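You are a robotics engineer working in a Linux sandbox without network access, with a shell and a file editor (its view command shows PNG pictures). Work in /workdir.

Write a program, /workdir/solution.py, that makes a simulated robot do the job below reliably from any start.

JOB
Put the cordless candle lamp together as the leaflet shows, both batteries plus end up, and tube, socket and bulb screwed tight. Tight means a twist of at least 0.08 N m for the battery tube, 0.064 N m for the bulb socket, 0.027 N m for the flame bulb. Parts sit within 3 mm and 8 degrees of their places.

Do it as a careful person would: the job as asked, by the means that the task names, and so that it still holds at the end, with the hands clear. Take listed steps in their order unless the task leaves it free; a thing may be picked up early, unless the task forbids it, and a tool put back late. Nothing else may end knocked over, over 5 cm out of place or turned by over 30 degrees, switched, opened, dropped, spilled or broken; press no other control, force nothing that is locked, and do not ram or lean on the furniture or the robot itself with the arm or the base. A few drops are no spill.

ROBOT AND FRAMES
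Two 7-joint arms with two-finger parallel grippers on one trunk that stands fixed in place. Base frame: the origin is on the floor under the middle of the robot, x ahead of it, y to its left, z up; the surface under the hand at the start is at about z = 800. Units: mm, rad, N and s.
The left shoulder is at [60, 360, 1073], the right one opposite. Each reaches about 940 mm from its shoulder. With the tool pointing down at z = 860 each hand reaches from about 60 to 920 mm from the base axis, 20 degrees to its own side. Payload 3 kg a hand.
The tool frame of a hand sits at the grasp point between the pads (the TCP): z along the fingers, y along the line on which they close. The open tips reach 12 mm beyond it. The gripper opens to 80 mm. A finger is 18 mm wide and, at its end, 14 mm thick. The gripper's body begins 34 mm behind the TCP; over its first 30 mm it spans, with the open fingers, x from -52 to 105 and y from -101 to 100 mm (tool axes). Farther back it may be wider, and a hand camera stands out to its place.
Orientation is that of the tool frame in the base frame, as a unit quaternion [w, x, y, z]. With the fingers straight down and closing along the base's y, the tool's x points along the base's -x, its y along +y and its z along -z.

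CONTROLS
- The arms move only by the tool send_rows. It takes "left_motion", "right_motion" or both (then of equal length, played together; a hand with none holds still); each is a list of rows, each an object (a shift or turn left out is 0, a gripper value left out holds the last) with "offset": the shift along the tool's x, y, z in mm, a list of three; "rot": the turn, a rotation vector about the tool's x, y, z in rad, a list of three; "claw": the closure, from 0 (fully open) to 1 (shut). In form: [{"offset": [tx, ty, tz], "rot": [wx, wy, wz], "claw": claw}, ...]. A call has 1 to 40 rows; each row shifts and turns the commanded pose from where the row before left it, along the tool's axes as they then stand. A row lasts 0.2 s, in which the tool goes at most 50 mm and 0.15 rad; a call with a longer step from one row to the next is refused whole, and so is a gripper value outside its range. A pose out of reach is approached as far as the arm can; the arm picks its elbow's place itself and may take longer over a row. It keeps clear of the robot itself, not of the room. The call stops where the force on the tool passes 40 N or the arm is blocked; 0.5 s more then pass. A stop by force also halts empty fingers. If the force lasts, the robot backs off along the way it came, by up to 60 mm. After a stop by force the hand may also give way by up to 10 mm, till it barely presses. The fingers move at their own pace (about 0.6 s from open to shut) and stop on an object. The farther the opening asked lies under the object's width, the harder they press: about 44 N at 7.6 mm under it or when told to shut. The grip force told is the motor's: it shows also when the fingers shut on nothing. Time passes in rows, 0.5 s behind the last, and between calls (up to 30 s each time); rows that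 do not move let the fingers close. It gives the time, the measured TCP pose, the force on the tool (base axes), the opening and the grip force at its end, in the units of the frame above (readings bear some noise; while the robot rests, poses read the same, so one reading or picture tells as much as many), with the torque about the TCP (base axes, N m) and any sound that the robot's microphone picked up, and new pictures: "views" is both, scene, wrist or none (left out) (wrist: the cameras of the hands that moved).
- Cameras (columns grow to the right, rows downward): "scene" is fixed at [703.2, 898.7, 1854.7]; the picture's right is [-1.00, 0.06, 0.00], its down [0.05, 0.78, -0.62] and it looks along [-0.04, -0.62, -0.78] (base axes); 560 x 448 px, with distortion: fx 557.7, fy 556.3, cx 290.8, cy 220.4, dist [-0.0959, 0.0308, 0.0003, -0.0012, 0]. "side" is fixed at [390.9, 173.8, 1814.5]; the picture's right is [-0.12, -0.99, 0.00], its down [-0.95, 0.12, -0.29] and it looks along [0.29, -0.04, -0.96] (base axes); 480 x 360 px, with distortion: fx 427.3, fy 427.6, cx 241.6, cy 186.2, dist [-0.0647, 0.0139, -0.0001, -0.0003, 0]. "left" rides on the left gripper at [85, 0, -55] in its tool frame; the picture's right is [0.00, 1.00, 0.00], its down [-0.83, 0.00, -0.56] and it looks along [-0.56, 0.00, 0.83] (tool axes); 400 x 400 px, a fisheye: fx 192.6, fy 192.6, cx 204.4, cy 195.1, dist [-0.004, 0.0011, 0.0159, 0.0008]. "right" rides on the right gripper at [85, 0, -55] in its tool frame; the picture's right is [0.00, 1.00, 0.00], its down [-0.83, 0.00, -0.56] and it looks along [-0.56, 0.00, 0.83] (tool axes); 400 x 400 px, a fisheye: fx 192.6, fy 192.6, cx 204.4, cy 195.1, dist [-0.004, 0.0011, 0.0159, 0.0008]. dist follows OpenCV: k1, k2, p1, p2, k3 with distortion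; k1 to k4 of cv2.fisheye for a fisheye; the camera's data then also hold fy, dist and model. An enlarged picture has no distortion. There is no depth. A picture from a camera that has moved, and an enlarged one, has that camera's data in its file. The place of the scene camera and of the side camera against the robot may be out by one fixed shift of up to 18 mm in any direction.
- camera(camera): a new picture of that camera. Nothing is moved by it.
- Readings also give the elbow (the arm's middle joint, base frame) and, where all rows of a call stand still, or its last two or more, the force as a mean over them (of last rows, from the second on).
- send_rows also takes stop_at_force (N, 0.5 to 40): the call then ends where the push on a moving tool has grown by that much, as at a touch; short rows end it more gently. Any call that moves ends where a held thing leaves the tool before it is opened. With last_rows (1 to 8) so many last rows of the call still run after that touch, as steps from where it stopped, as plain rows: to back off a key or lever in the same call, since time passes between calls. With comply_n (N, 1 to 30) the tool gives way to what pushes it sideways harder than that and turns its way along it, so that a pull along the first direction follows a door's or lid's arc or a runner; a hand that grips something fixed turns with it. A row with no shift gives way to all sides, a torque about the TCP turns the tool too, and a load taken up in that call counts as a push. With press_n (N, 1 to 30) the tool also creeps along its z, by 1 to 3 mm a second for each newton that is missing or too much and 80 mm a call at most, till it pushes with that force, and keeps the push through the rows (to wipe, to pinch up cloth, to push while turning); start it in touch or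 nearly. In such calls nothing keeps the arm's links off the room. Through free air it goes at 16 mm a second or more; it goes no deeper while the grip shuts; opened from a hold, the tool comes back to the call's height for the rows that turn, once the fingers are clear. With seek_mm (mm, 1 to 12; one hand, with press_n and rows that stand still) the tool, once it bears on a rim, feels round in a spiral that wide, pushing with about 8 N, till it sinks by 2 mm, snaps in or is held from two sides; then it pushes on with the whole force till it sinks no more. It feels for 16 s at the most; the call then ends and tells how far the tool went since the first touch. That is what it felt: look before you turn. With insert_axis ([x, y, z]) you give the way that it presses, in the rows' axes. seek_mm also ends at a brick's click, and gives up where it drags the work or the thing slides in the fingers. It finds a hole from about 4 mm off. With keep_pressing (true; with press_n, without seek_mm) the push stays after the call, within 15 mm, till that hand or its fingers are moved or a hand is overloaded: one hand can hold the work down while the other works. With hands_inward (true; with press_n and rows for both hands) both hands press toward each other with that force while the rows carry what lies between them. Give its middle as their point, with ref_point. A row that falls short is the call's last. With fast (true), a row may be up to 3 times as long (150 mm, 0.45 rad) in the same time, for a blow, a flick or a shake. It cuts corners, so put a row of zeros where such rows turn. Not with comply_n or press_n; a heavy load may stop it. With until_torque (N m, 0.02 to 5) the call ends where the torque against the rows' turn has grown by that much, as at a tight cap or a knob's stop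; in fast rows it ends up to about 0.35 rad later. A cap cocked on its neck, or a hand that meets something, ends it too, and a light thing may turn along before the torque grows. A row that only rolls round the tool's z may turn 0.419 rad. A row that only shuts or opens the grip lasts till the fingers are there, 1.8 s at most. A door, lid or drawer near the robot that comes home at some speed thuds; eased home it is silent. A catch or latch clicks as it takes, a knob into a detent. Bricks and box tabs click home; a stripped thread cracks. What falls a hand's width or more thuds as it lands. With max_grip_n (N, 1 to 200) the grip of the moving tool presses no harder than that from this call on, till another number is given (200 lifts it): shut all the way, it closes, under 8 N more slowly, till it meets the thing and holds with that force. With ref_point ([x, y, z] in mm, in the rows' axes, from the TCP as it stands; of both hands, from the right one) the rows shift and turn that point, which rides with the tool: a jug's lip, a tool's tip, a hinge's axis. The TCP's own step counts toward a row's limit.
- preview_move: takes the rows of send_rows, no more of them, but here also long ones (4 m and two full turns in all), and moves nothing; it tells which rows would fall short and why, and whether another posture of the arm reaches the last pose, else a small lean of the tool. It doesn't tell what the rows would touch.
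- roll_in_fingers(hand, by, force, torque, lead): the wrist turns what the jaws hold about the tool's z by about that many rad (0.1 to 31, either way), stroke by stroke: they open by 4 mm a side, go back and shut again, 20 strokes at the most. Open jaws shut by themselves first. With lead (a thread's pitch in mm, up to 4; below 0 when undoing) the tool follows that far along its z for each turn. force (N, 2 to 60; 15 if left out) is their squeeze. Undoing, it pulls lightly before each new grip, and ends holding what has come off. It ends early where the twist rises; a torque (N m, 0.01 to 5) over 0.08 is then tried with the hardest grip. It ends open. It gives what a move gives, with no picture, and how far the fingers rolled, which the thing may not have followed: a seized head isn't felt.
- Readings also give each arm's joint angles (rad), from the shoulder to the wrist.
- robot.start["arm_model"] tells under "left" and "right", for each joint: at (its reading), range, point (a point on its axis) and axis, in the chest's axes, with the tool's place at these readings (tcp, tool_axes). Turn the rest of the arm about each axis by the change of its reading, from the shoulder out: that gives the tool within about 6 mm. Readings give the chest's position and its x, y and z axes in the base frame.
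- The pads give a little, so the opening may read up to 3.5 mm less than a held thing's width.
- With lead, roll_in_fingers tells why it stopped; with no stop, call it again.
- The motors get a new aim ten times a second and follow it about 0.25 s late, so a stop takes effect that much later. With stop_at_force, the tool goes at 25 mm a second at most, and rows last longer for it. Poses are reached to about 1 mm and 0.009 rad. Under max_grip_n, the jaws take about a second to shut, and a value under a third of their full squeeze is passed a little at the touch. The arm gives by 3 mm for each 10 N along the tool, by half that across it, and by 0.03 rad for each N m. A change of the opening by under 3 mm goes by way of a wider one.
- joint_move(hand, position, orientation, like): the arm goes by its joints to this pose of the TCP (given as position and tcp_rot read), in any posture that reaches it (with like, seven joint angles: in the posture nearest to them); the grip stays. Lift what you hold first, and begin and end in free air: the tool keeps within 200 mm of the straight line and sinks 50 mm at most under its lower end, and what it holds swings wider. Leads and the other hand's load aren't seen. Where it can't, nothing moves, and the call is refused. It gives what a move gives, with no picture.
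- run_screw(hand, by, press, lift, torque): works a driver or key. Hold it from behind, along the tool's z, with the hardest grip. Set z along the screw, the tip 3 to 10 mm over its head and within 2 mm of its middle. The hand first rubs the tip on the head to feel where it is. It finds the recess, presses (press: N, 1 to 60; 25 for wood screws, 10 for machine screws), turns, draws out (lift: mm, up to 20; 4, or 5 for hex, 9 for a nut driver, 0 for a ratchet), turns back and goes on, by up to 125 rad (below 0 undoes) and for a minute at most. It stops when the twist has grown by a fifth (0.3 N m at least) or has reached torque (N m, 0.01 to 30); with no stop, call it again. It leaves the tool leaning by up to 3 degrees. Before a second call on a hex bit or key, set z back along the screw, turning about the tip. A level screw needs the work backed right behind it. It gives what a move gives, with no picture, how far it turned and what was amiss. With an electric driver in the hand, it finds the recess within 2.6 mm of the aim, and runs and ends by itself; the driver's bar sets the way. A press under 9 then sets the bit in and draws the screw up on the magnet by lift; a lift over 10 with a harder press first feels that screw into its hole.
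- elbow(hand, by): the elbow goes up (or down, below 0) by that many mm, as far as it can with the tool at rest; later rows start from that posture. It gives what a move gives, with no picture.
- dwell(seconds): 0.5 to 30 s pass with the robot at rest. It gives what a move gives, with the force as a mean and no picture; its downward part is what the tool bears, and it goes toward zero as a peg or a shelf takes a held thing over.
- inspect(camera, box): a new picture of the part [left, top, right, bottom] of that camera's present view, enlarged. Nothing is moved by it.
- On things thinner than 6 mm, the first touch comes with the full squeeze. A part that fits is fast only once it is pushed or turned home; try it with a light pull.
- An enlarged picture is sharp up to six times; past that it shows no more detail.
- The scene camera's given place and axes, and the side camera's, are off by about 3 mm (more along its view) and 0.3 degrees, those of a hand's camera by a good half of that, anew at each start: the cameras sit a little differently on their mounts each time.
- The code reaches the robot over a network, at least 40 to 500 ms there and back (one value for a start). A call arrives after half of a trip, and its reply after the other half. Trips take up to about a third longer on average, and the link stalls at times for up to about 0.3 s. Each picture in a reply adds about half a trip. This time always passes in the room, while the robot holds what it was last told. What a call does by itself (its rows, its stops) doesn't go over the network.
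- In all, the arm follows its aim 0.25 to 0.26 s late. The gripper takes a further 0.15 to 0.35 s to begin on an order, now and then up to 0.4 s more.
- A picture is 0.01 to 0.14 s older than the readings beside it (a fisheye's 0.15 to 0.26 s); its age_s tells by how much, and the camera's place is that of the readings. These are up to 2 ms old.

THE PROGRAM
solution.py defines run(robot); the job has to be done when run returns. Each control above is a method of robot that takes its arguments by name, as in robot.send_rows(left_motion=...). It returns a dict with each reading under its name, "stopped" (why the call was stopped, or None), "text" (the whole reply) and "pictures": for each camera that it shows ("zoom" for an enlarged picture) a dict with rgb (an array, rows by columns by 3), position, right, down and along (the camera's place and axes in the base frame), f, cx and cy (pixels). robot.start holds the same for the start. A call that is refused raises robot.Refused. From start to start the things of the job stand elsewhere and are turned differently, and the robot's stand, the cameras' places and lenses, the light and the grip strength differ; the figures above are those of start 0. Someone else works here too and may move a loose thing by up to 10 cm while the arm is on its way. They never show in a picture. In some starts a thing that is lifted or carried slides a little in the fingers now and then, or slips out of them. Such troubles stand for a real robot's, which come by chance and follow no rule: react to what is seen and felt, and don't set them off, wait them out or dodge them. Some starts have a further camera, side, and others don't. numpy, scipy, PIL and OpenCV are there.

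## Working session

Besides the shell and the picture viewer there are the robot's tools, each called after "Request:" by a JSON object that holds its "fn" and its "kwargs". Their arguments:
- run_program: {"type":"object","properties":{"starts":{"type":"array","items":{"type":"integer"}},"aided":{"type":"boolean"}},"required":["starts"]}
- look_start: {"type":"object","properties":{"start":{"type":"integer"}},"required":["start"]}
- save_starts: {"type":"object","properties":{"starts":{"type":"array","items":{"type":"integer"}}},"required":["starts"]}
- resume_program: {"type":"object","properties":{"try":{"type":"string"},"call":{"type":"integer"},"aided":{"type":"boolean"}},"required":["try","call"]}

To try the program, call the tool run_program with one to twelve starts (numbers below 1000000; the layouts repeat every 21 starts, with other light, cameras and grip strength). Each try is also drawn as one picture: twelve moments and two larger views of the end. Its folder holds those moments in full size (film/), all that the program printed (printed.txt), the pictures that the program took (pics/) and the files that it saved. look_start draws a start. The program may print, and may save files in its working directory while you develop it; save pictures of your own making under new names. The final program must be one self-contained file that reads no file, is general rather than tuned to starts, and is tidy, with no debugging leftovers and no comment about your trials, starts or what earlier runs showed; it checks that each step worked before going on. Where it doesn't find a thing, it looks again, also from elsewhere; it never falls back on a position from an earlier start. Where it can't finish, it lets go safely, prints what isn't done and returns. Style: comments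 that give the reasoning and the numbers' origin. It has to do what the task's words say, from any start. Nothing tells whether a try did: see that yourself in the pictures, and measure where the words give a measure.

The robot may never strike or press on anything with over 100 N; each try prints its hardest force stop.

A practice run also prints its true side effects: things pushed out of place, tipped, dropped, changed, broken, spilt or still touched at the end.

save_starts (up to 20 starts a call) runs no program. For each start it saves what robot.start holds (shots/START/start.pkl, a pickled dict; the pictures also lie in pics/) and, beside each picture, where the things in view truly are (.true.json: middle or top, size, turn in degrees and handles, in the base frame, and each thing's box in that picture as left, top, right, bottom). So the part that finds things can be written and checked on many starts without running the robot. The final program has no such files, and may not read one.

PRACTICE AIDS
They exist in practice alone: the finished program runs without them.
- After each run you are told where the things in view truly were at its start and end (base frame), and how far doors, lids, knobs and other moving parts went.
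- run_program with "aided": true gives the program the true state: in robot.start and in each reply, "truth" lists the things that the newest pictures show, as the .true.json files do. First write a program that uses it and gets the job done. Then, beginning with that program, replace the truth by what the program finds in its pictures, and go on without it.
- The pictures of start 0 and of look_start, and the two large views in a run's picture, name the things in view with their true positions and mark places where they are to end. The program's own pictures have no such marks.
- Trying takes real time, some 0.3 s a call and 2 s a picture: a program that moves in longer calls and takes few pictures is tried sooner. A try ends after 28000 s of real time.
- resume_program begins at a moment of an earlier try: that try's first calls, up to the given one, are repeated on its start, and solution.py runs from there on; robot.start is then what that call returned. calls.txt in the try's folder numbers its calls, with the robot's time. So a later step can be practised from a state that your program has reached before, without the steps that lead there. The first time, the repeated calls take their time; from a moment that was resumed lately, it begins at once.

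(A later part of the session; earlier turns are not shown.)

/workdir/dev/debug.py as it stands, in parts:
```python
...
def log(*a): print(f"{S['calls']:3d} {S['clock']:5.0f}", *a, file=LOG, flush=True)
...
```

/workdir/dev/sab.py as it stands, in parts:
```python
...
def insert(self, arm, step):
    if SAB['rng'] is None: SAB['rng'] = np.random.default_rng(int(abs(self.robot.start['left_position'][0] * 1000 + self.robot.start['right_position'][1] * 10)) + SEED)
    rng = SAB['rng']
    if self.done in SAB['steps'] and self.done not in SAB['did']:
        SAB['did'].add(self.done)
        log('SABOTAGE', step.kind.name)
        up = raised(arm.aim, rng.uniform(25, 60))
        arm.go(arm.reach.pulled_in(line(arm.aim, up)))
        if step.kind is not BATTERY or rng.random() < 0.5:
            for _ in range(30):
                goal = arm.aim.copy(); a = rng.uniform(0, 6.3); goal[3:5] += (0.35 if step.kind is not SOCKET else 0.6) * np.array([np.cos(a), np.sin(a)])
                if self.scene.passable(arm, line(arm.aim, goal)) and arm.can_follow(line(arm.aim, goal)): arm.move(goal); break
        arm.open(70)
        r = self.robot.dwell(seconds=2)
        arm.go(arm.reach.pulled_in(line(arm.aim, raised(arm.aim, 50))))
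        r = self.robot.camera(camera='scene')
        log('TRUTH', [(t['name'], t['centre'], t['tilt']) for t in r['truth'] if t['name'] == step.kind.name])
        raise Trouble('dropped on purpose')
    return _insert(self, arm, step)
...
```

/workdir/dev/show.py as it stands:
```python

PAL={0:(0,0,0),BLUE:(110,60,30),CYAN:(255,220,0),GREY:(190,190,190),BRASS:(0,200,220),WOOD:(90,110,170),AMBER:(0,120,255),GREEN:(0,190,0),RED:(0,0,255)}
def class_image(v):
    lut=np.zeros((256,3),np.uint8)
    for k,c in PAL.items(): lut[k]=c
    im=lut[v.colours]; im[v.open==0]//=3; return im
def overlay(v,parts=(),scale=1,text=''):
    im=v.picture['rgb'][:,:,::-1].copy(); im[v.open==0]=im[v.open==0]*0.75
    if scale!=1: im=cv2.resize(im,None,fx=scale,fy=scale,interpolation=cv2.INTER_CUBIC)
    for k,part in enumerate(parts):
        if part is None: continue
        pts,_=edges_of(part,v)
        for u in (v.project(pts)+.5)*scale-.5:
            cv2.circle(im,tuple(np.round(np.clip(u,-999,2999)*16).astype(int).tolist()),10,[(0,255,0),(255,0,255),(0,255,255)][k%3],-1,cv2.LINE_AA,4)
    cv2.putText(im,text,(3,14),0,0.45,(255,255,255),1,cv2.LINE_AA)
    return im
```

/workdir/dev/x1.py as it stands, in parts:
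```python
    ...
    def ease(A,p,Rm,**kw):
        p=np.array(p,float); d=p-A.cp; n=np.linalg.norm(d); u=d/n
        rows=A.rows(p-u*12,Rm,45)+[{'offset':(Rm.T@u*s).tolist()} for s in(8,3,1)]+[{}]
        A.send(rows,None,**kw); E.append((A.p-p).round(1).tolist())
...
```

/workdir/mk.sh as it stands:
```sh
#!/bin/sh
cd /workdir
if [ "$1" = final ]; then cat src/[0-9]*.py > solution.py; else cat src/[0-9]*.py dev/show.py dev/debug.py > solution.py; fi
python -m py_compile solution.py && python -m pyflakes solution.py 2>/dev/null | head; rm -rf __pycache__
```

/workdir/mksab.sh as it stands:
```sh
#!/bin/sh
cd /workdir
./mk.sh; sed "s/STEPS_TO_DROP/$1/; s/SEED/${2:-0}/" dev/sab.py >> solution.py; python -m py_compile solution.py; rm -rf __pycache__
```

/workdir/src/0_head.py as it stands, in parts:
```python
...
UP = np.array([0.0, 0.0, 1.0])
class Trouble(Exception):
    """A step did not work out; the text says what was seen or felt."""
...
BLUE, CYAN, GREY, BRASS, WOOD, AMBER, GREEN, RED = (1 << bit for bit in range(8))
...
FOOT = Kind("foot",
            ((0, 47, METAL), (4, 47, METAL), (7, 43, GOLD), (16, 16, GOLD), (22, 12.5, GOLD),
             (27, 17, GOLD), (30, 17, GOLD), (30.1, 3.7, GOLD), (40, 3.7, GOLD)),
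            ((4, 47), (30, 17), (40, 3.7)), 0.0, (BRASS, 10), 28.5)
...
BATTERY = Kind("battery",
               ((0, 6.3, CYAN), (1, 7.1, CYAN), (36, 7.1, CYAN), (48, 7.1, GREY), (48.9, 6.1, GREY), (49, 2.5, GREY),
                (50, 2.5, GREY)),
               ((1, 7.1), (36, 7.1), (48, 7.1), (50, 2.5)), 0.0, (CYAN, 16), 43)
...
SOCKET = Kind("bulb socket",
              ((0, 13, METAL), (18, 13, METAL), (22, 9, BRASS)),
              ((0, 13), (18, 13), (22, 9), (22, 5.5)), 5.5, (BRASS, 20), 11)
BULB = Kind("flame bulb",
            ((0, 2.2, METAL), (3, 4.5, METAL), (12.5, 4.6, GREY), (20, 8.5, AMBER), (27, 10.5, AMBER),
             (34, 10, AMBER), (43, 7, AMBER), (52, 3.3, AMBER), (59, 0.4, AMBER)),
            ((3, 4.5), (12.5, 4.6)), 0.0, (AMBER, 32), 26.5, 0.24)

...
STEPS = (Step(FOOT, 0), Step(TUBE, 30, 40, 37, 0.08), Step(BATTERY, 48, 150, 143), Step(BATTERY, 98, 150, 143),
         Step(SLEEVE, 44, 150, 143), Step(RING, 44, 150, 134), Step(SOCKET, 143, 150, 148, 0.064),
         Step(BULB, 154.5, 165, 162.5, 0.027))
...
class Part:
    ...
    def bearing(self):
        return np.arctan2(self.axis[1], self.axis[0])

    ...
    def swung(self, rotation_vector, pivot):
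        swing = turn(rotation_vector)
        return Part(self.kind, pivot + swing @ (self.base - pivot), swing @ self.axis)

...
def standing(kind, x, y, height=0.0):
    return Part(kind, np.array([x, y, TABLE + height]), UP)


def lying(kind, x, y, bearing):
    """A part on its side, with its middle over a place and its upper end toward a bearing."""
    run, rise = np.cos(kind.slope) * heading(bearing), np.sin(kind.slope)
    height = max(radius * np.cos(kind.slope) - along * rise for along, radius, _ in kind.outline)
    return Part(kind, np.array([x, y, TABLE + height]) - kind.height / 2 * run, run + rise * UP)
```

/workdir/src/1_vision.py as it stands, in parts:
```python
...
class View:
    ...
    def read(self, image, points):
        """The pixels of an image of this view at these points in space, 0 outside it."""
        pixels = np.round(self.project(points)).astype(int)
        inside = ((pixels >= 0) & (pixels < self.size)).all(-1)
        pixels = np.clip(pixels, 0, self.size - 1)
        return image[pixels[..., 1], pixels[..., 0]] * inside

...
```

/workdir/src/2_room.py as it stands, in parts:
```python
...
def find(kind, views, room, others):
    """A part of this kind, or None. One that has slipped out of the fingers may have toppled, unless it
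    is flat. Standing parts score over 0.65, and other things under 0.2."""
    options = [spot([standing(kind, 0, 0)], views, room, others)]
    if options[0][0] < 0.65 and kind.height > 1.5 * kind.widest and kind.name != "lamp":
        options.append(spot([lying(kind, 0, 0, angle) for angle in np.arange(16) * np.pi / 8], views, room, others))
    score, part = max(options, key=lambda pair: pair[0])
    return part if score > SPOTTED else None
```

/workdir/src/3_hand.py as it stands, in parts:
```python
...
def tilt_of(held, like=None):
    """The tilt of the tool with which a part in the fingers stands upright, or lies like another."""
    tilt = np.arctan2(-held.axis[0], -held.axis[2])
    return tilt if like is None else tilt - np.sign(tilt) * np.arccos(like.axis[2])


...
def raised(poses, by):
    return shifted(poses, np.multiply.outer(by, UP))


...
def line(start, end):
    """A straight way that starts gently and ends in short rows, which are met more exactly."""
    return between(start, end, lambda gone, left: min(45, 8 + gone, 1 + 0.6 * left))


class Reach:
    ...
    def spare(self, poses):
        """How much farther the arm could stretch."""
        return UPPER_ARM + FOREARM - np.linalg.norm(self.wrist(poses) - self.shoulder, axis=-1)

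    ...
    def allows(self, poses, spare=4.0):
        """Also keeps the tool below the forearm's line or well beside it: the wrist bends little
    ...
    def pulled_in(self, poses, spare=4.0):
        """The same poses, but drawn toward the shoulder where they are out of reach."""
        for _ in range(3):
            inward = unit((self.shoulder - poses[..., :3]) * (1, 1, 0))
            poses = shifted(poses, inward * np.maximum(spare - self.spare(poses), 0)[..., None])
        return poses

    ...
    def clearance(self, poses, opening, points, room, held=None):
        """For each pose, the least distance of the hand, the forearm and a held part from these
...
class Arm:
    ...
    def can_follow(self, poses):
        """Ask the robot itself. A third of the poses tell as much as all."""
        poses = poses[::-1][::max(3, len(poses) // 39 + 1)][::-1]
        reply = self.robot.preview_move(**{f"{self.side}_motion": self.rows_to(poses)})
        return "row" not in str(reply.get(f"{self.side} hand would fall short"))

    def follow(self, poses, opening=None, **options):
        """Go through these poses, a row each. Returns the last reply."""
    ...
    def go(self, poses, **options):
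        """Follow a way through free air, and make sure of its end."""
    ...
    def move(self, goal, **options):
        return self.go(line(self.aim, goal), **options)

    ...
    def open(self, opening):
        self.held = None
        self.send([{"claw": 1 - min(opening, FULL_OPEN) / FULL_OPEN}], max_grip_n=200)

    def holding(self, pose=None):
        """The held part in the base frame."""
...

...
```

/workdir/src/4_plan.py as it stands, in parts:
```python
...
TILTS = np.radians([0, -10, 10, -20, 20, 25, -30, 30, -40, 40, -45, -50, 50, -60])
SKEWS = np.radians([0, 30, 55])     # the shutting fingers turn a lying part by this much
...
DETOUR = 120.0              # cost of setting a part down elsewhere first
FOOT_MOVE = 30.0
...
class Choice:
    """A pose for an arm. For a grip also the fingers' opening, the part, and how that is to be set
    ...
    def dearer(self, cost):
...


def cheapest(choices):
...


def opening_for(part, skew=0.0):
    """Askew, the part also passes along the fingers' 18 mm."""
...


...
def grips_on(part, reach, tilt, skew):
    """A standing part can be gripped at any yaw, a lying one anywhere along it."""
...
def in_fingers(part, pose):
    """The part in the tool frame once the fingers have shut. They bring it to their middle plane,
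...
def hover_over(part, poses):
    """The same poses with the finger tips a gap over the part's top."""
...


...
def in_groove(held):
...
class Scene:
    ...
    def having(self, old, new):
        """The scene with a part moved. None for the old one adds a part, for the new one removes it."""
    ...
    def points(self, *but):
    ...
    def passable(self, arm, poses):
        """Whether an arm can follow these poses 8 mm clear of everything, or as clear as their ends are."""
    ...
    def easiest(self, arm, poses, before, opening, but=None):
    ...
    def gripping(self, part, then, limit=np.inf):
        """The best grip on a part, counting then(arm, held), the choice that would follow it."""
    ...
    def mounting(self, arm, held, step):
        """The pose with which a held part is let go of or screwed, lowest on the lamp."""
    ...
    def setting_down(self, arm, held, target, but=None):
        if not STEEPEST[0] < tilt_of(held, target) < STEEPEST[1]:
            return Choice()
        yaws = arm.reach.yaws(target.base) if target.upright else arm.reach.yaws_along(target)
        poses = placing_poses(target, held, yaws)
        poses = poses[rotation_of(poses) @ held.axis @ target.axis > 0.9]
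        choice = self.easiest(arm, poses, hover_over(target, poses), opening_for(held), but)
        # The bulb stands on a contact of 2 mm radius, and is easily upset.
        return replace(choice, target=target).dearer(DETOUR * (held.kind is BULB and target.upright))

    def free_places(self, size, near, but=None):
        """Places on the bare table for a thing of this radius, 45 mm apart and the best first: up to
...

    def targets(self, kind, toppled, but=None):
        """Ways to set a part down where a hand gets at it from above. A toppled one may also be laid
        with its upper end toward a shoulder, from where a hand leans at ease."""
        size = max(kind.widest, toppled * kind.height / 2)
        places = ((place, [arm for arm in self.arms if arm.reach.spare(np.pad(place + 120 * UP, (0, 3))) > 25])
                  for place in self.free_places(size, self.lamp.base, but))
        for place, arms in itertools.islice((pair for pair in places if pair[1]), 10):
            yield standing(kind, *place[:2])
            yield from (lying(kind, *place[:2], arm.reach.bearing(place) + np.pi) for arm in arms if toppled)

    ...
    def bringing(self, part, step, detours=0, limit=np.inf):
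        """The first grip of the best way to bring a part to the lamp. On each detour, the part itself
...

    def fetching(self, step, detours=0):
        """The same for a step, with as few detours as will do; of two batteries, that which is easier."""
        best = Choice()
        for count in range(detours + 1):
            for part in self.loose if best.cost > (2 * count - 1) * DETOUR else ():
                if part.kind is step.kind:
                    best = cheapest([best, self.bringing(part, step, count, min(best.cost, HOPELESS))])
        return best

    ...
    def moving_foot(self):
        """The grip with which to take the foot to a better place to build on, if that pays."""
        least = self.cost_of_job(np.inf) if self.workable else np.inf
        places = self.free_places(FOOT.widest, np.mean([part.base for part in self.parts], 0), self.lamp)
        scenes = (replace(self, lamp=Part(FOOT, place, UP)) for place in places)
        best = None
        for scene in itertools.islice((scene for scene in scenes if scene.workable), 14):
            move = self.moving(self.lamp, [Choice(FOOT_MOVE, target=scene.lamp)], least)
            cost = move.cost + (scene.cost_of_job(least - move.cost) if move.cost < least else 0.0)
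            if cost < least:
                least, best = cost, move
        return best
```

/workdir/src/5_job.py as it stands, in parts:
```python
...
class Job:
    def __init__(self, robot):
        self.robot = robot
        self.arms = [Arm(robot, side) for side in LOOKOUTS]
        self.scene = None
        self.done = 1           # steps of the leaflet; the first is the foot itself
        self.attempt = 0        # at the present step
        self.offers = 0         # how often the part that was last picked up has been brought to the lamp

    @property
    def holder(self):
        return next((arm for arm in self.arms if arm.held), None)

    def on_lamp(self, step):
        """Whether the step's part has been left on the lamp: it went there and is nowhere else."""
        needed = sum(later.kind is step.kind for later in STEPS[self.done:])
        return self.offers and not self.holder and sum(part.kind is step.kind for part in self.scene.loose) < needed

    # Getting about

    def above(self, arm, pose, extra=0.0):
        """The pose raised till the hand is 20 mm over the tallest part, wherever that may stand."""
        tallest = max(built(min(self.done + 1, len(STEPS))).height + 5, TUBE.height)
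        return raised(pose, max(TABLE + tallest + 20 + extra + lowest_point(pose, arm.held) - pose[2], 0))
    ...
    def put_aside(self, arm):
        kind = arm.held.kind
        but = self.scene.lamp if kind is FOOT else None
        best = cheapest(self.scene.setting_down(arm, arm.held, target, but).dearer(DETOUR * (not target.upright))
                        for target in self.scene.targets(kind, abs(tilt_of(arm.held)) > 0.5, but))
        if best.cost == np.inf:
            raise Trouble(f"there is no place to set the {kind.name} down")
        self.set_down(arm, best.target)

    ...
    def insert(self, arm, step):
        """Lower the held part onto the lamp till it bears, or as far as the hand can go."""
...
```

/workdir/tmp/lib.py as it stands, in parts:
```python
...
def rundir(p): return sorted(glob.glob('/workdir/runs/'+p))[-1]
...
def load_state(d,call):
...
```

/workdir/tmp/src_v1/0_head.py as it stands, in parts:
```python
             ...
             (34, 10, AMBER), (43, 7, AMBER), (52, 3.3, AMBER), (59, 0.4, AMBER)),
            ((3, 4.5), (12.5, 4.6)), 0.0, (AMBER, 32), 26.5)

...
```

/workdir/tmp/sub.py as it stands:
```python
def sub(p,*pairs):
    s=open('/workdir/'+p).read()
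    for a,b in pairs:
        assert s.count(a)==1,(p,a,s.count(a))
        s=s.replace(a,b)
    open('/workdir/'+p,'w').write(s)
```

```bash
cd /workdir; cat > tmp/t_s44.py <<'EOF'
exec(open('/workdir/tmp/lib.py').read())
job=load_state(rundir('025_start44'),141); sc=job.scene; st=STEPS[job.done]
new=[p for p in sc.loose if p.kind is BATTERY][0]
print(sc.room.front,sc.room.back,new.base,new.axis,[(p.kind.name,p.base) for p in sc.parts])
res=[]
for arm in sc.arms[:1]:
  for skew in SKEWS:
    for tilt in TILTS:
        for poses in grips_on(new,arm.reach,tilt,skew)[:,None]:
            h=hover_over(new,poses); sp=min(arm.reach.spare(poses)[0],arm.reach.spare(h)[0]); ok=arm.reach.allows(poses,-999)[0]&arm.reach.allows(h,-999)[0]
            cl={k:min(arm.reach.clearance(p,opening_for(new,skew),pts,sc.room)[0] for p in (poses,h)) for k,pts in [('wall/table',np.zeros((0,3))),('room',sc.room.points),('parts',sc.points(new))]}
            k=min(cl,key=lambda k:cl[k]-0.01*(k=='wall/table'))
            if ok: res.append((min(sp-4,cl[k]-2),f'{arm.side[0]} skew{np.degrees(skew):.0f} tilt{np.degrees(tilt):.0f} yaw{poses[0,5]:.2f} sp{sp:.0f} {k}{cl[k]:.0f} held tilt {np.degrees(tilt_of(in_fingers(new,poses[0]))):.0f}'))
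for r in sorted(res)[::-1][:12]: print(r[1])
print(sc.gripping(new,lambda a,h:Choice(0.0)))
EOF
OMP_NUM_THREADS=1 python tmp/t_s44.py
```

```text
580.0 994.0 [ 888.6 -280.   807.1] [ 0.8 -0.7  0. ] [('lamp', array([728.3,  51.7, 800. ])), ('candle sleeve', array([766.2, -52.7, 800. ])), ('flame bulb', array([684.4, -65. , 800. ])), ('holly ring', array([722.8, 359. , 800. ])), ('battery', array([ 888.6, -280. ,  807.1])), ('bulb socket', array([647.6, 175.6, 800. ]))]
r skew30 tilt-30 yaw2.96 sp46 wall/table23 held tilt -120
r skew0 tilt-30 yaw2.43 sp25 wall/table25 held tilt -120
r skew0 tilt-30 yaw2.43 sp16 wall/table17 held tilt -120
r skew30 tilt-40 yaw2.96 sp61 wall/table14 held tilt -130
r skew0 tilt-40 yaw2.43 sp37 wall/table14 held tilt -130
r skew0 tilt-40 yaw2.43 sp28 wall/table14 held tilt -130
r skew0 tilt-40 yaw2.43 sp19 wall/table14 held tilt -130
r skew30 tilt20 yaw-0.18 sp16 room13 held tilt 110
r skew55 tilt20 yaw0.25 sp17 room13 held tilt 110
r skew30 tilt-30 yaw2.96 sp37 wall/table13 held tilt -120
r skew55 tilt25 yaw0.25 sp18 wall/table11 held tilt 115
r skew30 tilt25 yaw-0.18 sp17 wall/table11 held tilt 115
Choice(cost=np.float64(31.073583871124676), arm=<__main__.Arm object at 0x7fda530fc6e0>, pose=array([ 895.8, -286.2,  815.1,   -0.3,   -0.4,    2.4]), opening=np.float64(34.2), part=Part(kind=Kind(name='battery', outline=((0, 6.3, 2), (1, 7.1, 2), (36, 7.1, 2), (48, 7.1, 4), (48.9, 6.1, 4), (49, 2.5, 4), (50, 2.5, 4)), rims=((1, 7.1), (36, 7.1), (48, 7.1), (50, 2.5)), bore=0.0, mark=(2, 16), grip=43, slope=0.0), base=array([ 888.6, -280. ,  807.1]), axis=array([ 0.8, -0.7,  0. ])), target=None)
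```

```bash
cd /workdir; cat > tmp/t_s44.py <<'EOF'
exec(open('/workdir/tmp/lib.py').read())
job=load_state(rundir('025_start44'),141); sc=job.scene; st=STEPS[job.done]
new=[p for p in sc.loose if p.kind is BATTERY][0]
g=sc.gripping(new,lambda a,h:Choice(0.0)); held=in_fingers(new,g.pose); arm=g.arm
for t in sc.targets(BATTERY,True,new):
    if t.upright: continue
    out=[]
    for d in (0,-0.8,0.8,-1.57,1.57):
        t2=t.swung(d*UP,t.middle)
        out.append((round(float(min(sc.setting_down(arm,held,t2,new).cost,999))),round(float(min(sc.having(new,t2).bringing(t2,st).cost,999)))))
    print(t.middle,out)
t0=time.time(); c=sc.fetching(st,2); print(c.cost,time.time()-t0)
EOF
OMP_NUM_THREADS=1 python tmp/t_s44.py; cat tmp/t_case.py
```

```text
[745.  237.  807.1] [(999, 31), (999, 90), (999, 52), (999, 999), (999, 176)]
[745.  192.  807.1] [(999, 35), (999, 90), (999, 55), (999, 999), (999, 181)]
[ 820.  -228.   807.1] [(999, 88), (999, 150), (999, 92), (32, 124), (999, 66)]
[ 820.  -273.   807.1] [(999, 82), (999, 157), (999, 91), (40, 116), (999, 72)]
[700.  252.  807.1] [(999, 33), (999, 31), (999, 42), (999, 93), (999, 72)]
[730.  492.  807.1] [(999, 31), (999, 99), (999, 57), (999, 999), (999, 169)]
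[685.  492.  807.1] [(999, 31), (999, 32), (999, 32), (999, 64), (999, 63)]
[ 655.  -153.   807.1] [(999, 31), (999, 90), (999, 64), (999, 73), (43, 999)]
[655.  267.  807.1] [(999, 68), (999, 31), (999, 33), (999, 37), (999, 96)]
[715.  537.  807.1] [(999, 31), (999, 90), (999, 40), (999, 999), (999, 143)]
inf 24.99755072593689
exec(open('/workdir/tmp/t_why.py').read())
from multiprocessing import Pool
def one(c):
    s2,new,st=case(*c); out=f'{c[0]%21} {st.kind.name} {c[2:]} '
    for _ in range(4):
        t0=time.time(); g=s2.fetching(st,2); out+=tell(g)+f'<{time.time()-t0:.0f}s>'+(f'o{g.opening:.0f}' if g.arm else '')
        if g.target is None: break
        out+=f'[{g.part.kind.name.split()[-1][:4]}{"^" if g.target.upright else "_"}]'; s2=s2.having(g.part,g.target)
    return out
for o in Pool(2).imap(one,CASES): print(o,flush=True)
```

```bash
cd /workdir; cp -r src tmp/src_v2; python - <<'EOF'
import sys; sys.path.insert(0,'tmp')
from sub import sub
sub('src/0_head.py',("0.0, (AMBER, 32), 26.5, 0.24)","0.0, (AMBER, 32), 26.5)"))
s=open('src/4_plan.py').read()
a=s.index("    def targets(self"); b=s.index("    def fetching(self")
s=s[:a]+'''    def targets(self, part):
        """Ways to set a part down on its way to the lamp, where a hand gets at it from above. A toppled
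        one may also be laid with its upper end toward a shoulder or sideways, as a hand leans at ease."""
        kind, toppled = part.kind, not part.upright and part.kind.topples
        places = self.free_places(max(kind.widest, toppled * kind.height / 2), (part.middle + self.lamp.base) / 2, part)
        arm = max(self.arms, key=lambda arm: arm.reach.spare(np.pad(part.middle, (0, 3))))
        for place in itertools.islice((place for place in places if arm.reach.spare(np.pad(place + 120 * UP, (0, 3))) > 25), 10):
            yield standing(kind, *place[:2])
            yield from (lying(kind, *place[:2], arm.reach.bearing(place) + way) for way in (np.pi, 1.8, -1.8) if toppled)

    def moving(self, part, targets, rest, limit=np.inf):
        """The best grip with which to set a part down at one of the targets, counting rest(target),
        the cost of what would follow. The first few targets that a grip allows are enough."""
        def then(arm, held):
            options = (self.setting_down(arm, held, target, part) for target in targets)
            options = (option.dearer(rest(option.target)) for option in options if option.cost < limit)
            return cheapest(itertools.islice((option for option in options if option.cost < limit), 4))

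        return self.gripping(part, then, limit)

    def bringing(self, part, step, detours=0, limit=np.inf):
        """The first grip of the best way to bring a part to the lamp. On each detour, the part itself
        or one of its neighbours is set down elsewhere."""
        best = self.gripping(part, lambda arm, held: self.mounting(arm, held, step), limit)
        nearest = sorted(self.loose, key=lambda other: np.linalg.norm(other.middle - part.middle))
        for mover in nearest[:4] if detours else ():
            @cache
            def rest(target):
                return self.having(mover, target).bringing(target if mover is part else part, step, detours - 1, left).cost

            left = min(limit, best.cost) - DETOUR
            if left > 0 and (mover is part or rest(None) < left):
                best = cheapest([best, self.moving(mover, list(self.targets(mover)), rest, left).dearer(DETOUR)])
        return best

'''+s[b:]
open('src/4_plan.py','w').write(s)
sub('src/4_plan.py',
("""            move = self.moving(self.lamp, [Choice(FOOT_MOVE, target=scene.lamp)], least)
""","""            move = self.moving(self.lamp, [scene.lamp], lambda target: FOOT_MOVE, least)
"""),
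("""        choice = self.easiest(arm, poses, hover_over(target, poses), opening_for(held), but)
        # The bulb stands on a contact of 2 mm radius, and is easily upset.
        return replace(choice, target=target).dearer(DETOUR * (held.kind is BULB and target.upright))
""","""        return replace(self.easiest(arm, poses, hover_over(target, poses), opening_for(held), but), target=target)
"""))
sub('src/0_head.py',("""    @property
    def width(self):""","""    @property
    def topples(self):
        \"\"\"Whether it can come to rest on its side; the flat parts fall back.\"\"\"
        return self.height > 1.5 * self.widest

    @property
    def width(self):"""))
sub('src/2_room.py',("kind.height > 1.5 * kind.widest and kind.name != \"lamp\"","kind.topples"))
sub('src/5_job.py',("""        kind = arm.held.kind
        but = self.scene.lamp if kind is FOOT else None
        best = cheapest(self.scene.setting_down(arm, arm.held, target, but).dearer(DETOUR * (not target.upright))
                        for target in self.scene.targets(kind, abs(tilt_of(arm.held)) > 0.5, but))
        if best.cost == np.inf:
            raise Trouble(f"there is no place to set the {kind.name} down")
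""","""        part = self.scene.lamp if arm.held.kind is FOOT else replace(arm.holding(), axis=arm.held.axis * (1, 1, -1))
        best = cheapest(self.scene.setting_down(arm, arm.held, target, part).dearer(DETOUR * (not target.upright))
                        for target in self.scene.targets(part))
        if best.cost == np.inf:
            raise Trouble(f"there is no place to set the {part.kind.name} down")
"""))
EOF
OMP_NUM_THREADS=1 OPENBLAS_NUM_THREADS=1 timeout 550 python tmp/t_case.py
```

```text
0 battery tube (905.7, -82.5, 281) NONE<6s>
0 candle sleeve (708.3, -119.7, 343) r20:74<1s>o45
1 battery (655.4, 142.1, 172) l0:227<14s>o34[batt_]r20:33<1s>o34
1 candle sleeve (876.8, 12, 151) NONE<9s>
1 flame bulb (754.6, 9, 133) r20:292<7s>o54[bulb_]r20:59<0s>o41
2 candle sleeve (774.2, 1.3, 73) l10:269<9s>o45[slee_]l20:31<1s>o45
2 flame bulb (658.4, -39.5, 149) l20:117<0s>o54
3 battery tube (857.5, -225.6, 315) r25:169<2s>o52
3 battery (943, -168.2, 136) r0:320<9s>o45[slee^]r-40:200<1s>o70
4 battery tube (885.7, -195, 58) r25:343<8s>o52[tube_]r25:92<1s>o39
5 battery (733.8, -254.5, 228) r-20:291<20s>o34[batt_]r20:61<1s>o34
6 candle sleeve (919.4, -321.7, 277) NONE<6s>
7 battery tube (867.4, -278.4, 276) r25:178<2s>o52
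8 battery tube (862.6, -133.2, 18) r0:221<7s>o39[tube_]r25:79<1s>o39
8 flame bulb (891.6, -201.5, 284) NONE<4s>
10 battery (859.1, -257.8, 102) r20:124<1s>o47
12 battery tube (845.7, -354.1, 327) r0:200<10s>o39[tube_]r25:73<0s>o39
12 battery (881.4, -335.6, 272) r0:480<106s>o41[bulb^]r20:359<13s>o70[batt_]r20:33<0s>o34
14 candle sleeve (900.2, -107.3, 43) r20:256<9s>o59[slee_]r20:38<1s>o45
```

```bash
cd /workdir; python - <<'EOF'
import sys; sys.path.insert(0,'tmp')
from sub import sub
sub('src/4_plan.py',
("""    def targets(self, part):
        \"\"\"Ways to set a part down on its way to the lamp, where a hand gets at it from above. A toppled
        one may also be laid with its upper end toward a shoulder or sideways, as a hand leans at ease.\"\"\"
        kind, toppled = part.kind, not part.upright and part.kind.topples
        places = self.free_places(max(kind.widest, toppled * kind.height / 2), (part.middle + self.lamp.base) / 2, part)
        arm = max(self.arms, key=lambda arm: arm.reach.spare(np.pad(part.middle, (0, 3))))
""","""    def targets(self, arm, part, toppled):
        \"\"\"Ways to set a part down on its way to the lamp, where the hand gets at it from above. A toppled
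        one may also be laid with its upper end toward the shoulder or sideways, as a hand leans at ease.\"\"\"
        kind = part.kind
        places = self.free_places(max(kind.widest, toppled * kind.height / 2), (part.middle + self.lamp.base) / 2, part)
"""),
("""        \"\"\"The best grip with which to set a part down at one of the targets, counting rest(target),
""","""        \"\"\"The best grip with which to set a part down at one of an arm's targets, counting rest(target),
"""),
("for target in targets)","for target in targets[arm])"),
("""                best = cheapest([best, self.moving(mover, list(self.targets(mover)), rest, left).dearer(DETOUR)])
""","""                targets = {arm: list(self.targets(arm, mover, not mover.upright)) for arm in self.arms}
                best = cheapest([best, self.moving(mover, targets, rest, left).dearer(DETOUR)])
"""),
("self.moving(self.lamp, [scene.lamp], lambda","self.moving(self.lamp, dict.fromkeys(self.arms, [scene.lamp]), lambda"))
sub('src/5_job.py',("replace(arm.holding(), axis=arm.held.axis * (1, 1, -1))","arm.holding()"),
("self.scene.targets(part))","self.scene.targets(arm, part, part.kind.topples and not in_groove(arm.held)))"))
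EOF
OMP_NUM_THREADS=1 OPENBLAS_NUM_THREADS=1 timeout 570 python tmp/t_case.py | cut -c1-110; OMP_NUM_THREADS=1 python - <<'EOF'
exec(open('/workdir/tmp/lib.py').read())
job=load_state(rundir('025_start44'),141); sc=job.scene; st=STEPS[job.done]
t0=time.time(); c=sc.fetching(st,2); print(c.cost,c.pose,c.target.middle,c.target.axis,time.time()-t0)
EOF
```

```text
0 battery tube (905.7, -82.5, 281) NONE<6s>
0 candle sleeve (708.3, -119.7, 343) r20:74<1s>o45
1 battery (655.4, 142.1, 172) l0:227<17s>o34[batt_]r20:33<1s>o34
1 candle sleeve (876.8, 12, 151) NONE<10s>
1 flame bulb (754.6, 9, 133) r20:293<6s>o54[bulb_]r20:58<0s>o41
2 candle sleeve (774.2, 1.3, 73) r0:183<6s>o45[slee_]r20:61<1s>o45
2 flame bulb (658.4, -39.5, 149) l20:117<1s>o54
3 battery tube (857.5, -225.6, 315) r25:169<2s>o52
3 battery (943, -168.2, 136) r0:320<13s>o45[slee^]r-40:200<1s>o70
4 battery tube (885.7, -195, 58) r25:343<7s>o52[tube_]r25:92<1s>o39
5 battery (733.8, -254.5, 228) r-20:291<17s>o34[batt_]r20:61<1s>o34
6 candle sleeve (919.4, -321.7, 277) NONE<6s>
7 battery tube (867.4, -278.4, 276) r25:178<1s>o52
8 battery tube (862.6, -133.2, 18) r0:221<6s>o39[tube_]r25:79<1s>o39
8 flame bulb (891.6, -201.5, 284) NONE<3s>
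10 battery (859.1, -257.8, 102) r20:124<1s>o47
12 battery tube (845.7, -354.1, 327) r0:200<8s>o39[tube_]r25:73<0s>o39
12 battery (881.4, -335.6, 272) r0:480<97s>o41[bulb^]r20:359<14s>o70[batt_]r20:33<0s>o34
14 candle sleeve (900.2, -107.3, 43) r20:256<10s>o59[slee_]r20:38<1s>o45
243.58946292512599 [ 906.5 -295.3  815.1   -0.3   -0.4    2.4] [ 655.  -198.   807.1] [-1.  -0.3  0. ] 19.110575199127197
```

```bash
cd /workdir; python - <<'EOF'
import sys; sys.path.insert(0,'tmp')
from sub import sub
s=open('dev/sab.py').read()
a=s.index("        up = raised"); b=s.index("        arm.open(70)")
s=s[:a]+'''        arm.go(arm.reach.pulled_in(line(arm.aim, raised(arm.aim, 8 if step.kind is not SOCKET else 30))))
        for _ in range(60):
            goal = arm.aim.copy(); a = rng.uniform(0, 6.3); goal[3:5] += (0.42 if step.kind is not SOCKET else 0.7) * np.array([np.cos(a), np.sin(a)])
            goal[:3] += arm.holding(arm.aim).base - arm.holding(goal).base
            if arm.holding(goal).axis[2] < 0.93 and self.scene.passable(arm, line(arm.aim, goal)) and arm.can_follow(line(arm.aim, goal)): arm.move(goal); break
'''+s[b:]
open('dev/sab.py','w').write(s)
EOF
./mksab.sh "(1,4,6,7)"
```

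```text
(no output)
```

Request:
{"fn": "run_program", "kwargs": {"starts": [48,52,54,56], "aided": true}}

```text
start 48: the program ran to its end; ended at 643 s after 347 calls; force stops 0; side effects: none; picture: runs/026_start48/film.png
truly, at the start (base frame, mm): weighted lamp foot middle [735.0, -35.0, 820.0], turned -103.0 degrees; battery middle [704.0, -122.0, 825.0], turned 40.0 degrees; battery middle [589.0, -131.0, 825.0], turned 53.0 degrees; candle sleeve middle [898.0, -271.0, 848.0], turned 92.0 degrees; holly ring middle [614.0, 38.0, 808.0], turned -36.0 degrees; battery tube middle [772.0, -159.0, 860.0], turned 86.0 degrees; bulb socket middle [598.0, 272.0, 811.0], turned 169.0 degrees; flame bulb middle [619.0, -319.0, 829.0], turned 161.0 degrees; leaflet middle [823.0, 269.0, 933.0], turned -93.0 degrees; drilled parts block middle [680.0, -250.0, 810.0], turned -90.0 degrees
truly, at the end (base frame, mm): weighted lamp foot middle [684.0, -41.0, 820.0], turned -123.0 degrees; battery middle [685.0, -41.0, 923.0], turned 37.0 degrees; battery middle [684.0, -42.0, 873.0], turned 63.0 degrees; candle sleeve middle [933.0, -256.0, 813.0], turned 176.0 degrees; holly ring middle [614.0, 38.0, 808.0], turned -36.0 degrees; battery tube middle [684.0, -41.0, 890.0], turned 103.0 degrees; bulb socket middle [598.0, 272.0, 811.0], turned 169.0 degrees; flame bulb middle [619.0, -319.0, 829.0], turned 161.0 degrees; tissue box middle [729.0, 651.0, 836.0], turned -72.0 degrees
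truly, parts that move: top wrapping sideboard drawer slides from 0 (shut) to 308 (open) mm: 0 at the start, 0 to 0 on the way, 0 at the end; right wrapping sideboard door turns from 0 (shut) to 108 (open) degrees: 0 at the start, 0 to 0 on the way, 0 at the end
Step 2, attempt 1: dropped on purpose.
Step 5, attempt 1: dropped on purpose.
Step 5, attempt 2: the fingers shut to 0 mm on the candle sleeve.
Step 5, attempt 3: there is no way to bring the candle sleeve to the lamp.
Step 5, attempt 4: there is no way to bring the candle sleeve to the lamp.
Step 5, attempt 5: there is no way to bring the candle sleeve to the lamp.
Step 5, attempt 6: there is no way to bring the candle sleeve to the lamp.
Step 5, attempt 7: there is no way to bring the candle sleeve to the lamp.
Step 5, attempt 8: there is no way to bring the candle sleeve to the lamp.
Step 5, attempt 9: there is no way to bring the candle sleeve to the lamp.
Not done: candle sleeve, holly ring, bulb socket, flame bulb.
robot time 644 s, calls 347, real 562 s

start 52: the program ran to its end; ended at 684 s after 238 calls; force stops 2, the hardest at 50 N; side effects: none; picture: runs/026_start52/film.png
truly, at the start (base frame, mm): weighted lamp foot middle [713.0, 31.0, 820.0], turned -15.0 degrees; battery middle [631.0, 101.0, 825.0], turned -78.0 degrees; battery middle [857.0, -289.0, 825.0], turned 78.0 degrees; candle sleeve middle [767.0, -93.0, 848.0], turned -59.0 degrees; holly ring middle [650.0, 294.0, 808.0], turned -20.0 degrees; battery tube middle [611.0, -65.0, 860.0], turned 76.0 degrees; bulb socket middle [601.0, 211.0, 811.0], turned 114.0 degrees; flame bulb middle [758.0, -199.0, 829.0], turned -30.0 degrees; drilled parts block middle [680.0, -200.0, 810.0], turned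 -90.0 degrees; leaflet middle [830.0, 329.0, 933.0], turned -92.0 degrees
truly, at the end (base frame, mm): weighted lamp foot middle [713.0, 31.0, 820.0], turned -15.0 degrees; battery middle [631.0, 101.0, 825.0], turned -78.0 degrees; battery middle [857.0, -289.0, 825.0], turned 78.0 degrees; candle sleeve middle [772.0, -94.0, 848.0], turned -60.0 degrees; holly ring middle [650.0, 294.0, 808.0], turned -20.0 degrees; battery tube middle [697.0, -70.0, 813.0], turned -117.0 degrees; bulb socket middle [601.0, 211.0, 811.0], turned 114.0 degrees; flame bulb middle [758.0, -199.0, 829.0], turned -30.0 degrees
truly, parts that move: top wrapping sideboard drawer slides from 0 (shut) to 308 (open) mm: 0 at the start, 0 to 0 on the way, 0 at the end; right wrapping sideboard door turns from 0 (shut) to 108 (open) degrees: 0 at the start, 0 to 0 on the way, 0 at the end
Step 2, attempt 1: dropped on purpose.
Step 2, attempt 2: the right arm met something.
Step 2, attempt 3: the right arm met something.
Step 2, attempt 4: the fingers shut to 33 mm on the battery tube.
Step 2, attempt 5: the right arm fell 7 mm short.
Step 2, attempt 6: the right arm fell 43 mm short.
Step 2, attempt 7: the fingers shut to 31 mm on the battery tube.
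Step 2, attempt 8: the fingers shut to 31 mm on the battery tube.
Step 2, attempt 9: the fingers shut to 31 mm on the battery tube.
Not done: battery tube, battery, battery, candle sleeve, holly ring, bulb socket, flame bulb.
robot time 684 s, calls 238, real 578 s

start 54: the program ran to its end; ended at 1223 s after 528 calls; force stops 1, the hardest at 40 N; side effects: none; picture: runs/026_start54/film.png
truly, at the start (base frame, mm): weighted lamp foot middle [835.0, -158.0, 820.0], turned 31.0 degrees; battery middle [871.0, -306.0, 825.0], turned 73.0 degrees; battery middle [668.0, -87.0, 825.0], turned -111.0 degrees; candle sleeve middle [659.0, -173.0, 848.0], turned 111.0 degrees; holly ring middle [624.0, 235.0, 808.0], turned -113.0 degrees; battery tube middle [791.0, -319.0, 860.0], turned 143.0 degrees; bulb socket middle [625.0, -80.0, 811.0], turned -124.0 degrees; flame bulb middle [828.0, -386.0, 829.0], turned -48.0 degrees; leaflet middle [827.0, 142.0, 933.0], turned -90.0 degrees; drilled parts block middle [680.0, -350.0, 810.0], turned -90.0 degrees; tissue box middle [729.0, 551.0, 836.0], turned -72.0 degrees
truly, at the end (base frame, mm): weighted lamp foot middle [623.0, 75.0, 820.0], turned 45.0 degrees; battery middle [623.0, 76.0, 923.0], turned 148.0 degrees; battery middle [623.0, 75.0, 873.0], turned -55.0 degrees; candle sleeve middle [622.0, 74.0, 892.0], turned -101.0 degrees; holly ring middle [623.0, 75.0, 852.0], turned -114.0 degrees; battery tube middle [623.0, 75.0, 890.0], turned -75.0 degrees; bulb socket middle [623.0, 75.0, 954.0], turned -99.0 degrees; flame bulb middle [665.0, -78.0, 810.0], turned -65.0 degrees; drilled parts block middle [680.0, -350.0, 810.0], turned -90.0 degrees; tissue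 box middle [729.0, 551.0, 836.0], turned -72.0 degrees
truly, parts that move: top wrapping sideboard drawer slides from 0 (shut) to 308 (open) mm: 0 at the start, 0 to 0 on the way, 0 at the end; right wrapping sideboard door turns from 0 (shut) to 108 (open) degrees: 0 at the start, 0 to 0 on the way, 0 at the end; middle wrapping sideboard drawer slides from 0 (shut) to 308 (open) mm: 0 at the start, 0 to 0 on the way, 0 at the end
Step 2, attempt 1: dropped on purpose.
Step 5, attempt 1: dropped on purpose.
Step 5, attempt 2: the candle sleeve is not where it was.
Step 7, attempt 1: dropped on purpose.
Step 8, attempt 1: dropped on purpose.
Step 8, attempt 2: the flame bulb is not to be made out in the fingers.
Step 8, attempt 3: the flame bulb is not to be made out in the fingers.
Step 8, attempt 4: the flame bulb is not to be made out in the fingers.
Step 8, attempt 5: the flame bulb is not to be made out in the fingers.
Step 8, attempt 6: the flame bulb is not to be made out in the fingers.
Step 8, attempt 7: the flame bulb is not to be made out in the fingers.
Step 8, attempt 8: the flame bulb is not to be made out in the fingers.
Step 8, attempt 9: the flame bulb is not to be made out in the fingers.
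Not done: flame bulb.
robot time 1222 s, calls 528, real 830 s

start 56: the program ran to its end; ended at 424 s after 223 calls; force stops 0; side effects: none; picture: runs/026_start56/film.png
truly, at the start (base frame, mm): weighted lamp foot middle [632.0, -52.0, 820.0], turned 160.0 degrees; battery middle [728.0, -1.0, 825.0], turned 158.0 degrees; battery middle [564.0, -235.0, 825.0], turned -168.0 degrees; candle sleeve middle [862.0, -145.0, 848.0], turned -100.0 degrees; holly ring middle [610.0, 115.0, 808.0], turned -120.0 degrees; battery tube middle [593.0, -293.0, 860.0], turned -145.0 degrees; bulb socket middle [644.0, 277.0, 811.0], turned 166.0 degrees; flame bulb middle [735.0, -115.0, 829.0], turned 40.0 degrees; drilled parts block middle [680.0, -300.0, 810.0], turned -90.0 degrees; leaflet middle [785.0, 237.0, 933.0], turned -91.0 degrees
truly, at the end (base frame, mm): weighted lamp foot middle [619.0, -10.0, 820.0], turned 153.0 degrees; battery middle [728.0, -1.0, 825.0], turned 158.0 degrees; battery middle [564.0, -235.0, 825.0], turned -168.0 degrees; candle sleeve middle [862.0, -145.0, 848.0], turned -100.0 degrees; holly ring middle [610.0, 115.0, 808.0], turned -120.0 degrees; battery tube middle [-3.0, -210.0, 59.0], turned -100.0 degrees; bulb socket middle [644.0, 277.0, 811.0], turned 166.0 degrees; flame bulb middle [735.0, -115.0, 829.0], turned 40.0 degrees; drilled parts block middle [680.0, -300.0, 810.0], turned -90.0 degrees; tissue box middle [729.0, 601.0, 836.0], turned -72.0 degrees
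truly, parts that move: top wrapping sideboard drawer slides from 0 (shut) to 308 (open) mm: 0 at the start, 0 to 0 on the way, 0 at the end; right wrapping sideboard door turns from 0 (shut) to 108 (open) degrees: 0 at the start, 0 to 0 on the way, 0 at the end
Step 2, attempt 1: dropped on purpose.
Step 2, attempt 2: no battery tube is to be seen.
Step 2, attempt 3: no battery tube is to be seen.
Step 2, attempt 4: no battery tube is to be seen.
Step 2, attempt 5: no battery tube is to be seen.
Step 2, attempt 6: no battery tube is to be seen.
Step 2, attempt 7: no battery tube is to be seen.
Step 2, attempt 8: no battery tube is to be seen.
Step 2, attempt 9: no battery tube is to be seen.
Not done: battery tube, battery, battery, candle sleeve, holly ring, bulb socket, flame bulb.
robot time 424 s, calls 223, real 404 s
```

```bash
cd /workdir; cat > tmp/lg.sh <<'EOF'
#!/bin/sh
# lg.sh run from to [width] [kind]: the log between two calls without the surveys' chatter
awk -v a=$2 -v b=$3 '$1>=a && $1<=b' /workdir/runs/$1/log.txt | grep -vE "preview|JOINT|\[ *[0-9. -]* 11[23][0-9.]* *\] F|> (add|fetch)|trouble in (add|fetch)" | awk -v k="$5" '!/ spot /||(k!="" && index($0,k))' | sed -E "s/ j (-?[0-9.]+ ){7}sw/ sw/; s/'//g; s/  +/ /g; s/Tz -?[0-9.]+ //" | cut -c1-${4:-170}
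EOF
chmod +x tmp/lg.sh; grep -n "SABOT\|TRUTH" runs/026_start52/log.txt; tmp/lg.sh 026_start52 25 175 210 "tube" | grep -v "tilt 0/8"
```

```text
27: 29    75 SABOTAGE battery tube
32: 36    86 TRUTH [('battery tube', [700.0, -62.0, 813.0], 94)]
 25 68 . r n=6 [609.8 -64.5 947.3] F [-0.4 -0.6 0.8] w 39.1 sw -0.04 
 26 68 #1 v10 fit2 battery tube moved [ 0.7 -0.2 0. ] s=0.56 like=0.89/1.00 err [-0.2 1.1 0. ] tilt 0/0 local [ -0.8 -1.5 147.8] -0.0
 27 71 . r n=4 [609.7 -63.5 936.3] F [-0.7 0.5 -0.7] w 39.1 sw -0.04 
 28 74 . r n=7 {stop_at_force: 4.0} [610.4 -63.3 910.6] F [-1. 0.5 -0.3] w 39.1 sw -0.05 
 29 75 . r n=1 {max_grip_n: 30.0} [610.4 -63.3 910.7] F [-0.2 -0.2 0.2] w 18.8 sw -0.05 
 29 75 SABOTAGE battery tube
 30 77 . r n=3 [610.1 -63.4 917.7] F [ 0.2 0.5 -0.4] w 18.8 sw -0.04 
 32 79 . r n=6 [651.5 -82.3 907.7] F [-0.7 -0.8 0.6] w 18.8 sw -0.09 
 33 81 . r n=1 {max_grip_n: 200} [651.5 -82.3 907.7] F [-0.2 0.3 0.7] w 70.6 sw -0.09 
 35 86 . r n=7 [651.7 -82.6 958.2] F [0.5 0.4 0. ] w 70.6 sw -0.07 
 36 86 TRUTH [(battery tube, [700.0, -62.0, 813.0], 94)]
 36 86 > survey
 55 118 spot battery tube in v11+7 0.20 [659.9 -41.1 800. ] [0.0, 0.0, 1.0] err [-40.1 20.9 47. ] tilt 0/94
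 55 118 spot battery tube in v11+7 0.91 [646.7 -31.4 816.8] [0.87, -0.48, -0.06] err [-0.9 1.6 0.2] tilt 93/94
 55 118 > pick_up right battery tube cost 134 [678.8, -49.19, 817.4, 0.21, 0.38, 2.64] -> None
 59 144 . r n=29 {views: wrist} [678.2 -50.4 990.6] F [ 0. 0.1 -0.1] w 38.8 sw -0.23 
 60 147 . r n=9 [687.9 -50. 878.3] F [ 0.8 -2.3 29.4] w 38.8 sw -0.22 
 61 148 . r n=5 [688.9 -52. 874.8] F [-0.4 -1.2 -2.1] w 38.8 sw -0.22 [stopped in row 3 (right hand): the force on the tool passed its limit at 50 N (the readings are from after the stop); the commanded pose is
 61 148 ! trouble in pick_up the right arm met something
 61 148 > survey
 81 183 spot battery tube in v20+7 0.13 [660.6 -40.6 800. ] [0.0, 0.0, 1.0] err [-39.4 21.4 47. ] tilt 0/94
 81 183 spot battery tube in v20+7 0.89 [646.5 -31.8 816.8] [0.87, -0.48, -0.06] err [-1.1 1.2 0.2] tilt 93/94
 81 183 > pick_up right battery tube cost 150 [657.43, -37.83, 818.75, 0.25, 0.46, 2.64] -> None
 85 211 . r n=30 {views: wrist} [656.6 -36.8 990.4] F [-0.6 -0.7 0.3] w 39.3 sw -0.23 
 86 213 . r n=9 [657.8 -38.9 898.4] F [-0.7 -0.8 2.8] w 39.3 sw -0.23 [stopped in row 6 (right hand): the force on the tool passed its limit at 40 N (the readings are from after the stop); the commanded pose is
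 86 213 ! trouble in pick_up the right arm met something
 86 213 > survey
105 246 spot battery tube in v29+7 0.24 [662. -39.2 800. ] [0.0, 0.0, 1.0] err [-38. 22.8 47. ] tilt 0/94
105 246 spot battery tube in v29+7 0.90 [646.5 -33. 816.8] [0.88, -0.47, -0.06] err [-0.5 1. 0.2] tilt 93/94
105 246 > pick_up right battery tube cost 209 [657.51, -38.09, 818.87, -0.02, 0.44, 3.18] -> None
109 290 . r n=33 {views: wrist} [658.5 -39. 989.8] F [-0.4 0.2 0.5] w 52.5 sw -0.28 
110 293 . r n=9 [657.1 -37.1 859.6] F [ 0. -0.5 1. ] w 52.5 sw -0.28 
111 293 #2 v38 fit2s battery tube moved [-0.4 -0.1 0. ] s=0.63 like=0.90/1.00 err [-1. 0.7 0.2] tilt 93/94 local [ 8.1 -3.6 43.9] -68.7
112 297 . r n=4 [657.4 -38.1 848.9] F [ 0.8 -0.4 -0.4] w 52.5 sw -0.30 
113 301 . r n=16 {stop_at_force: 4.0} [656.3 -37.8 820.2] F [ 0.4 0.1 -0.1] w 52.5 sw -0.30 
114 303 . r n=1 {max_grip_n: 30.0} [656.4 -37.8 819.8] F [-0.1 -0.3 -0.4] w 33.4 sw -0.30 
115 304 . r n=1 {max_grip_n: 200} [656.3 -37.8 819.8] F [ 0.2 -0.3 0.3] w 53.5 sw -0.30 
115 304 ! trouble in pick_up the fingers shut to 33 mm on the battery tube
115 304 > survey
134 338 spot battery tube in v39+7 0.19 [663. -39.8 800. ] [0.0, 0.0, 1.0] err [-38. 21.2 47. ] tilt 0/94
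134 338 spot battery tube in v39+7 0.92 [648.1 -31.9 816.8] [0.88, -0.47, -0.06] err [0.1 1.1 0.2] tilt 93/94
134 338 > pick_up right battery tube cost 233 [659.82, -38.12, 818.08, 0.41, 0.77, -0.49] -> None
138 379 . r n=19 {views: wrist} [660.3 -36.9 991.6] F [0.9 0.5 0.2] w 39.6 sw -0.25 
139 382 . r n=9 [659.8 -37.2 858.2] F [-0.1 0.1 0. ] w 39.6 sw -0.24 
140 382 #3 v48 fit2s battery tube moved [ 0.5 -0.5 0. ] s=0.48 like=0.96/0.56 err [0.5 0.5 0.2] tilt 93/94 local [-24.5 -1.3 35.9] 43.4
141 386 . r n=4 [663. -37.8 853.3] F [-1.9 0.6 9.5] w 39.6 sw -0.23 
142 387 . r n=3 [663.4 -38.8 853.5] F [-1.1 1.7 18.4] w 39.6 sw -0.23 
143 389 . r n=3 [664.8 -37.7 853.7] F [-1.3 0.6 25.8] w 39.6 sw -0.24 
143 389 ! trouble in pick_up the right arm fell 7 mm short
143 389 > survey
145 395 . r n=24 {views: wrist} [ 757.9 -370.2 1092.3] F [ 0.2 -0.2 -0.2] w 79.4 sw -0.50 
145 395 ! trouble in survey the right arm fell 43 mm short
145 395 > survey
166 429 spot battery tube in v49+7 0.30 [661.8 -38.8 800. ] [0.0, 0.0, 1.0] err [-39.2 22.2 47. ] tilt 0/94
166 429 spot battery tube in v49+7 0.90 [648.7 -31.3 816.8] [0.87, -0.48, -0.06] err [0.1 0.7 0.2] tilt 93/94
166 429 > pick_up left battery tube cost 249 [658.31, -36.59, 819.15, 0.0, 0.0, -3.65] -> (battery tube, array([633.3, 454.2, 816.8]), array([-0.5, 0.9, -0.1]))
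168 468 . l n=33 {views: wrist} [657.6 -37.8 987.5] F [ 0. 0.2 -0.3] w 38.8 sw 0.55 
169 471 . l n=9 [658. -36.2 860.1] F [ 1. -0.3 0.4] w 38.8 sw 0.55 
170 471 #4 v58 fit2s battery tube moved [-0.3 -1.7 0. ] s=0.61 like=0.93/1.00 err [0.3 0.1 0.2] tilt 93/94 local [-10.3 2.1 43.4] -93.4
171 474 . l n=4 [658.1 -38.3 848.3] F [ 0.1 0.7 -0.2] w 38.8 sw 0.55 
172 478 . l n=16 {stop_at_force: 4.0} [657.2 -37.8 818.9] F [-0.4 0.4 0.1] w 38.8 sw 0.55 
173 480 . l n=1 {max_grip_n: 30.0} [657.2 -37.8 818.9] F [-0.6 -0.2 -0.4] w 31.0 sw 0.55 
174 481 . l n=1 {max_grip_n: 200} [657.2 -37.8 818.9] F [0.2 0.2 0.3] w 51.1 sw 0.55 
174 481 ! trouble in pick_up the fingers shut to 31 mm on the battery tube
174 481 > survey
```

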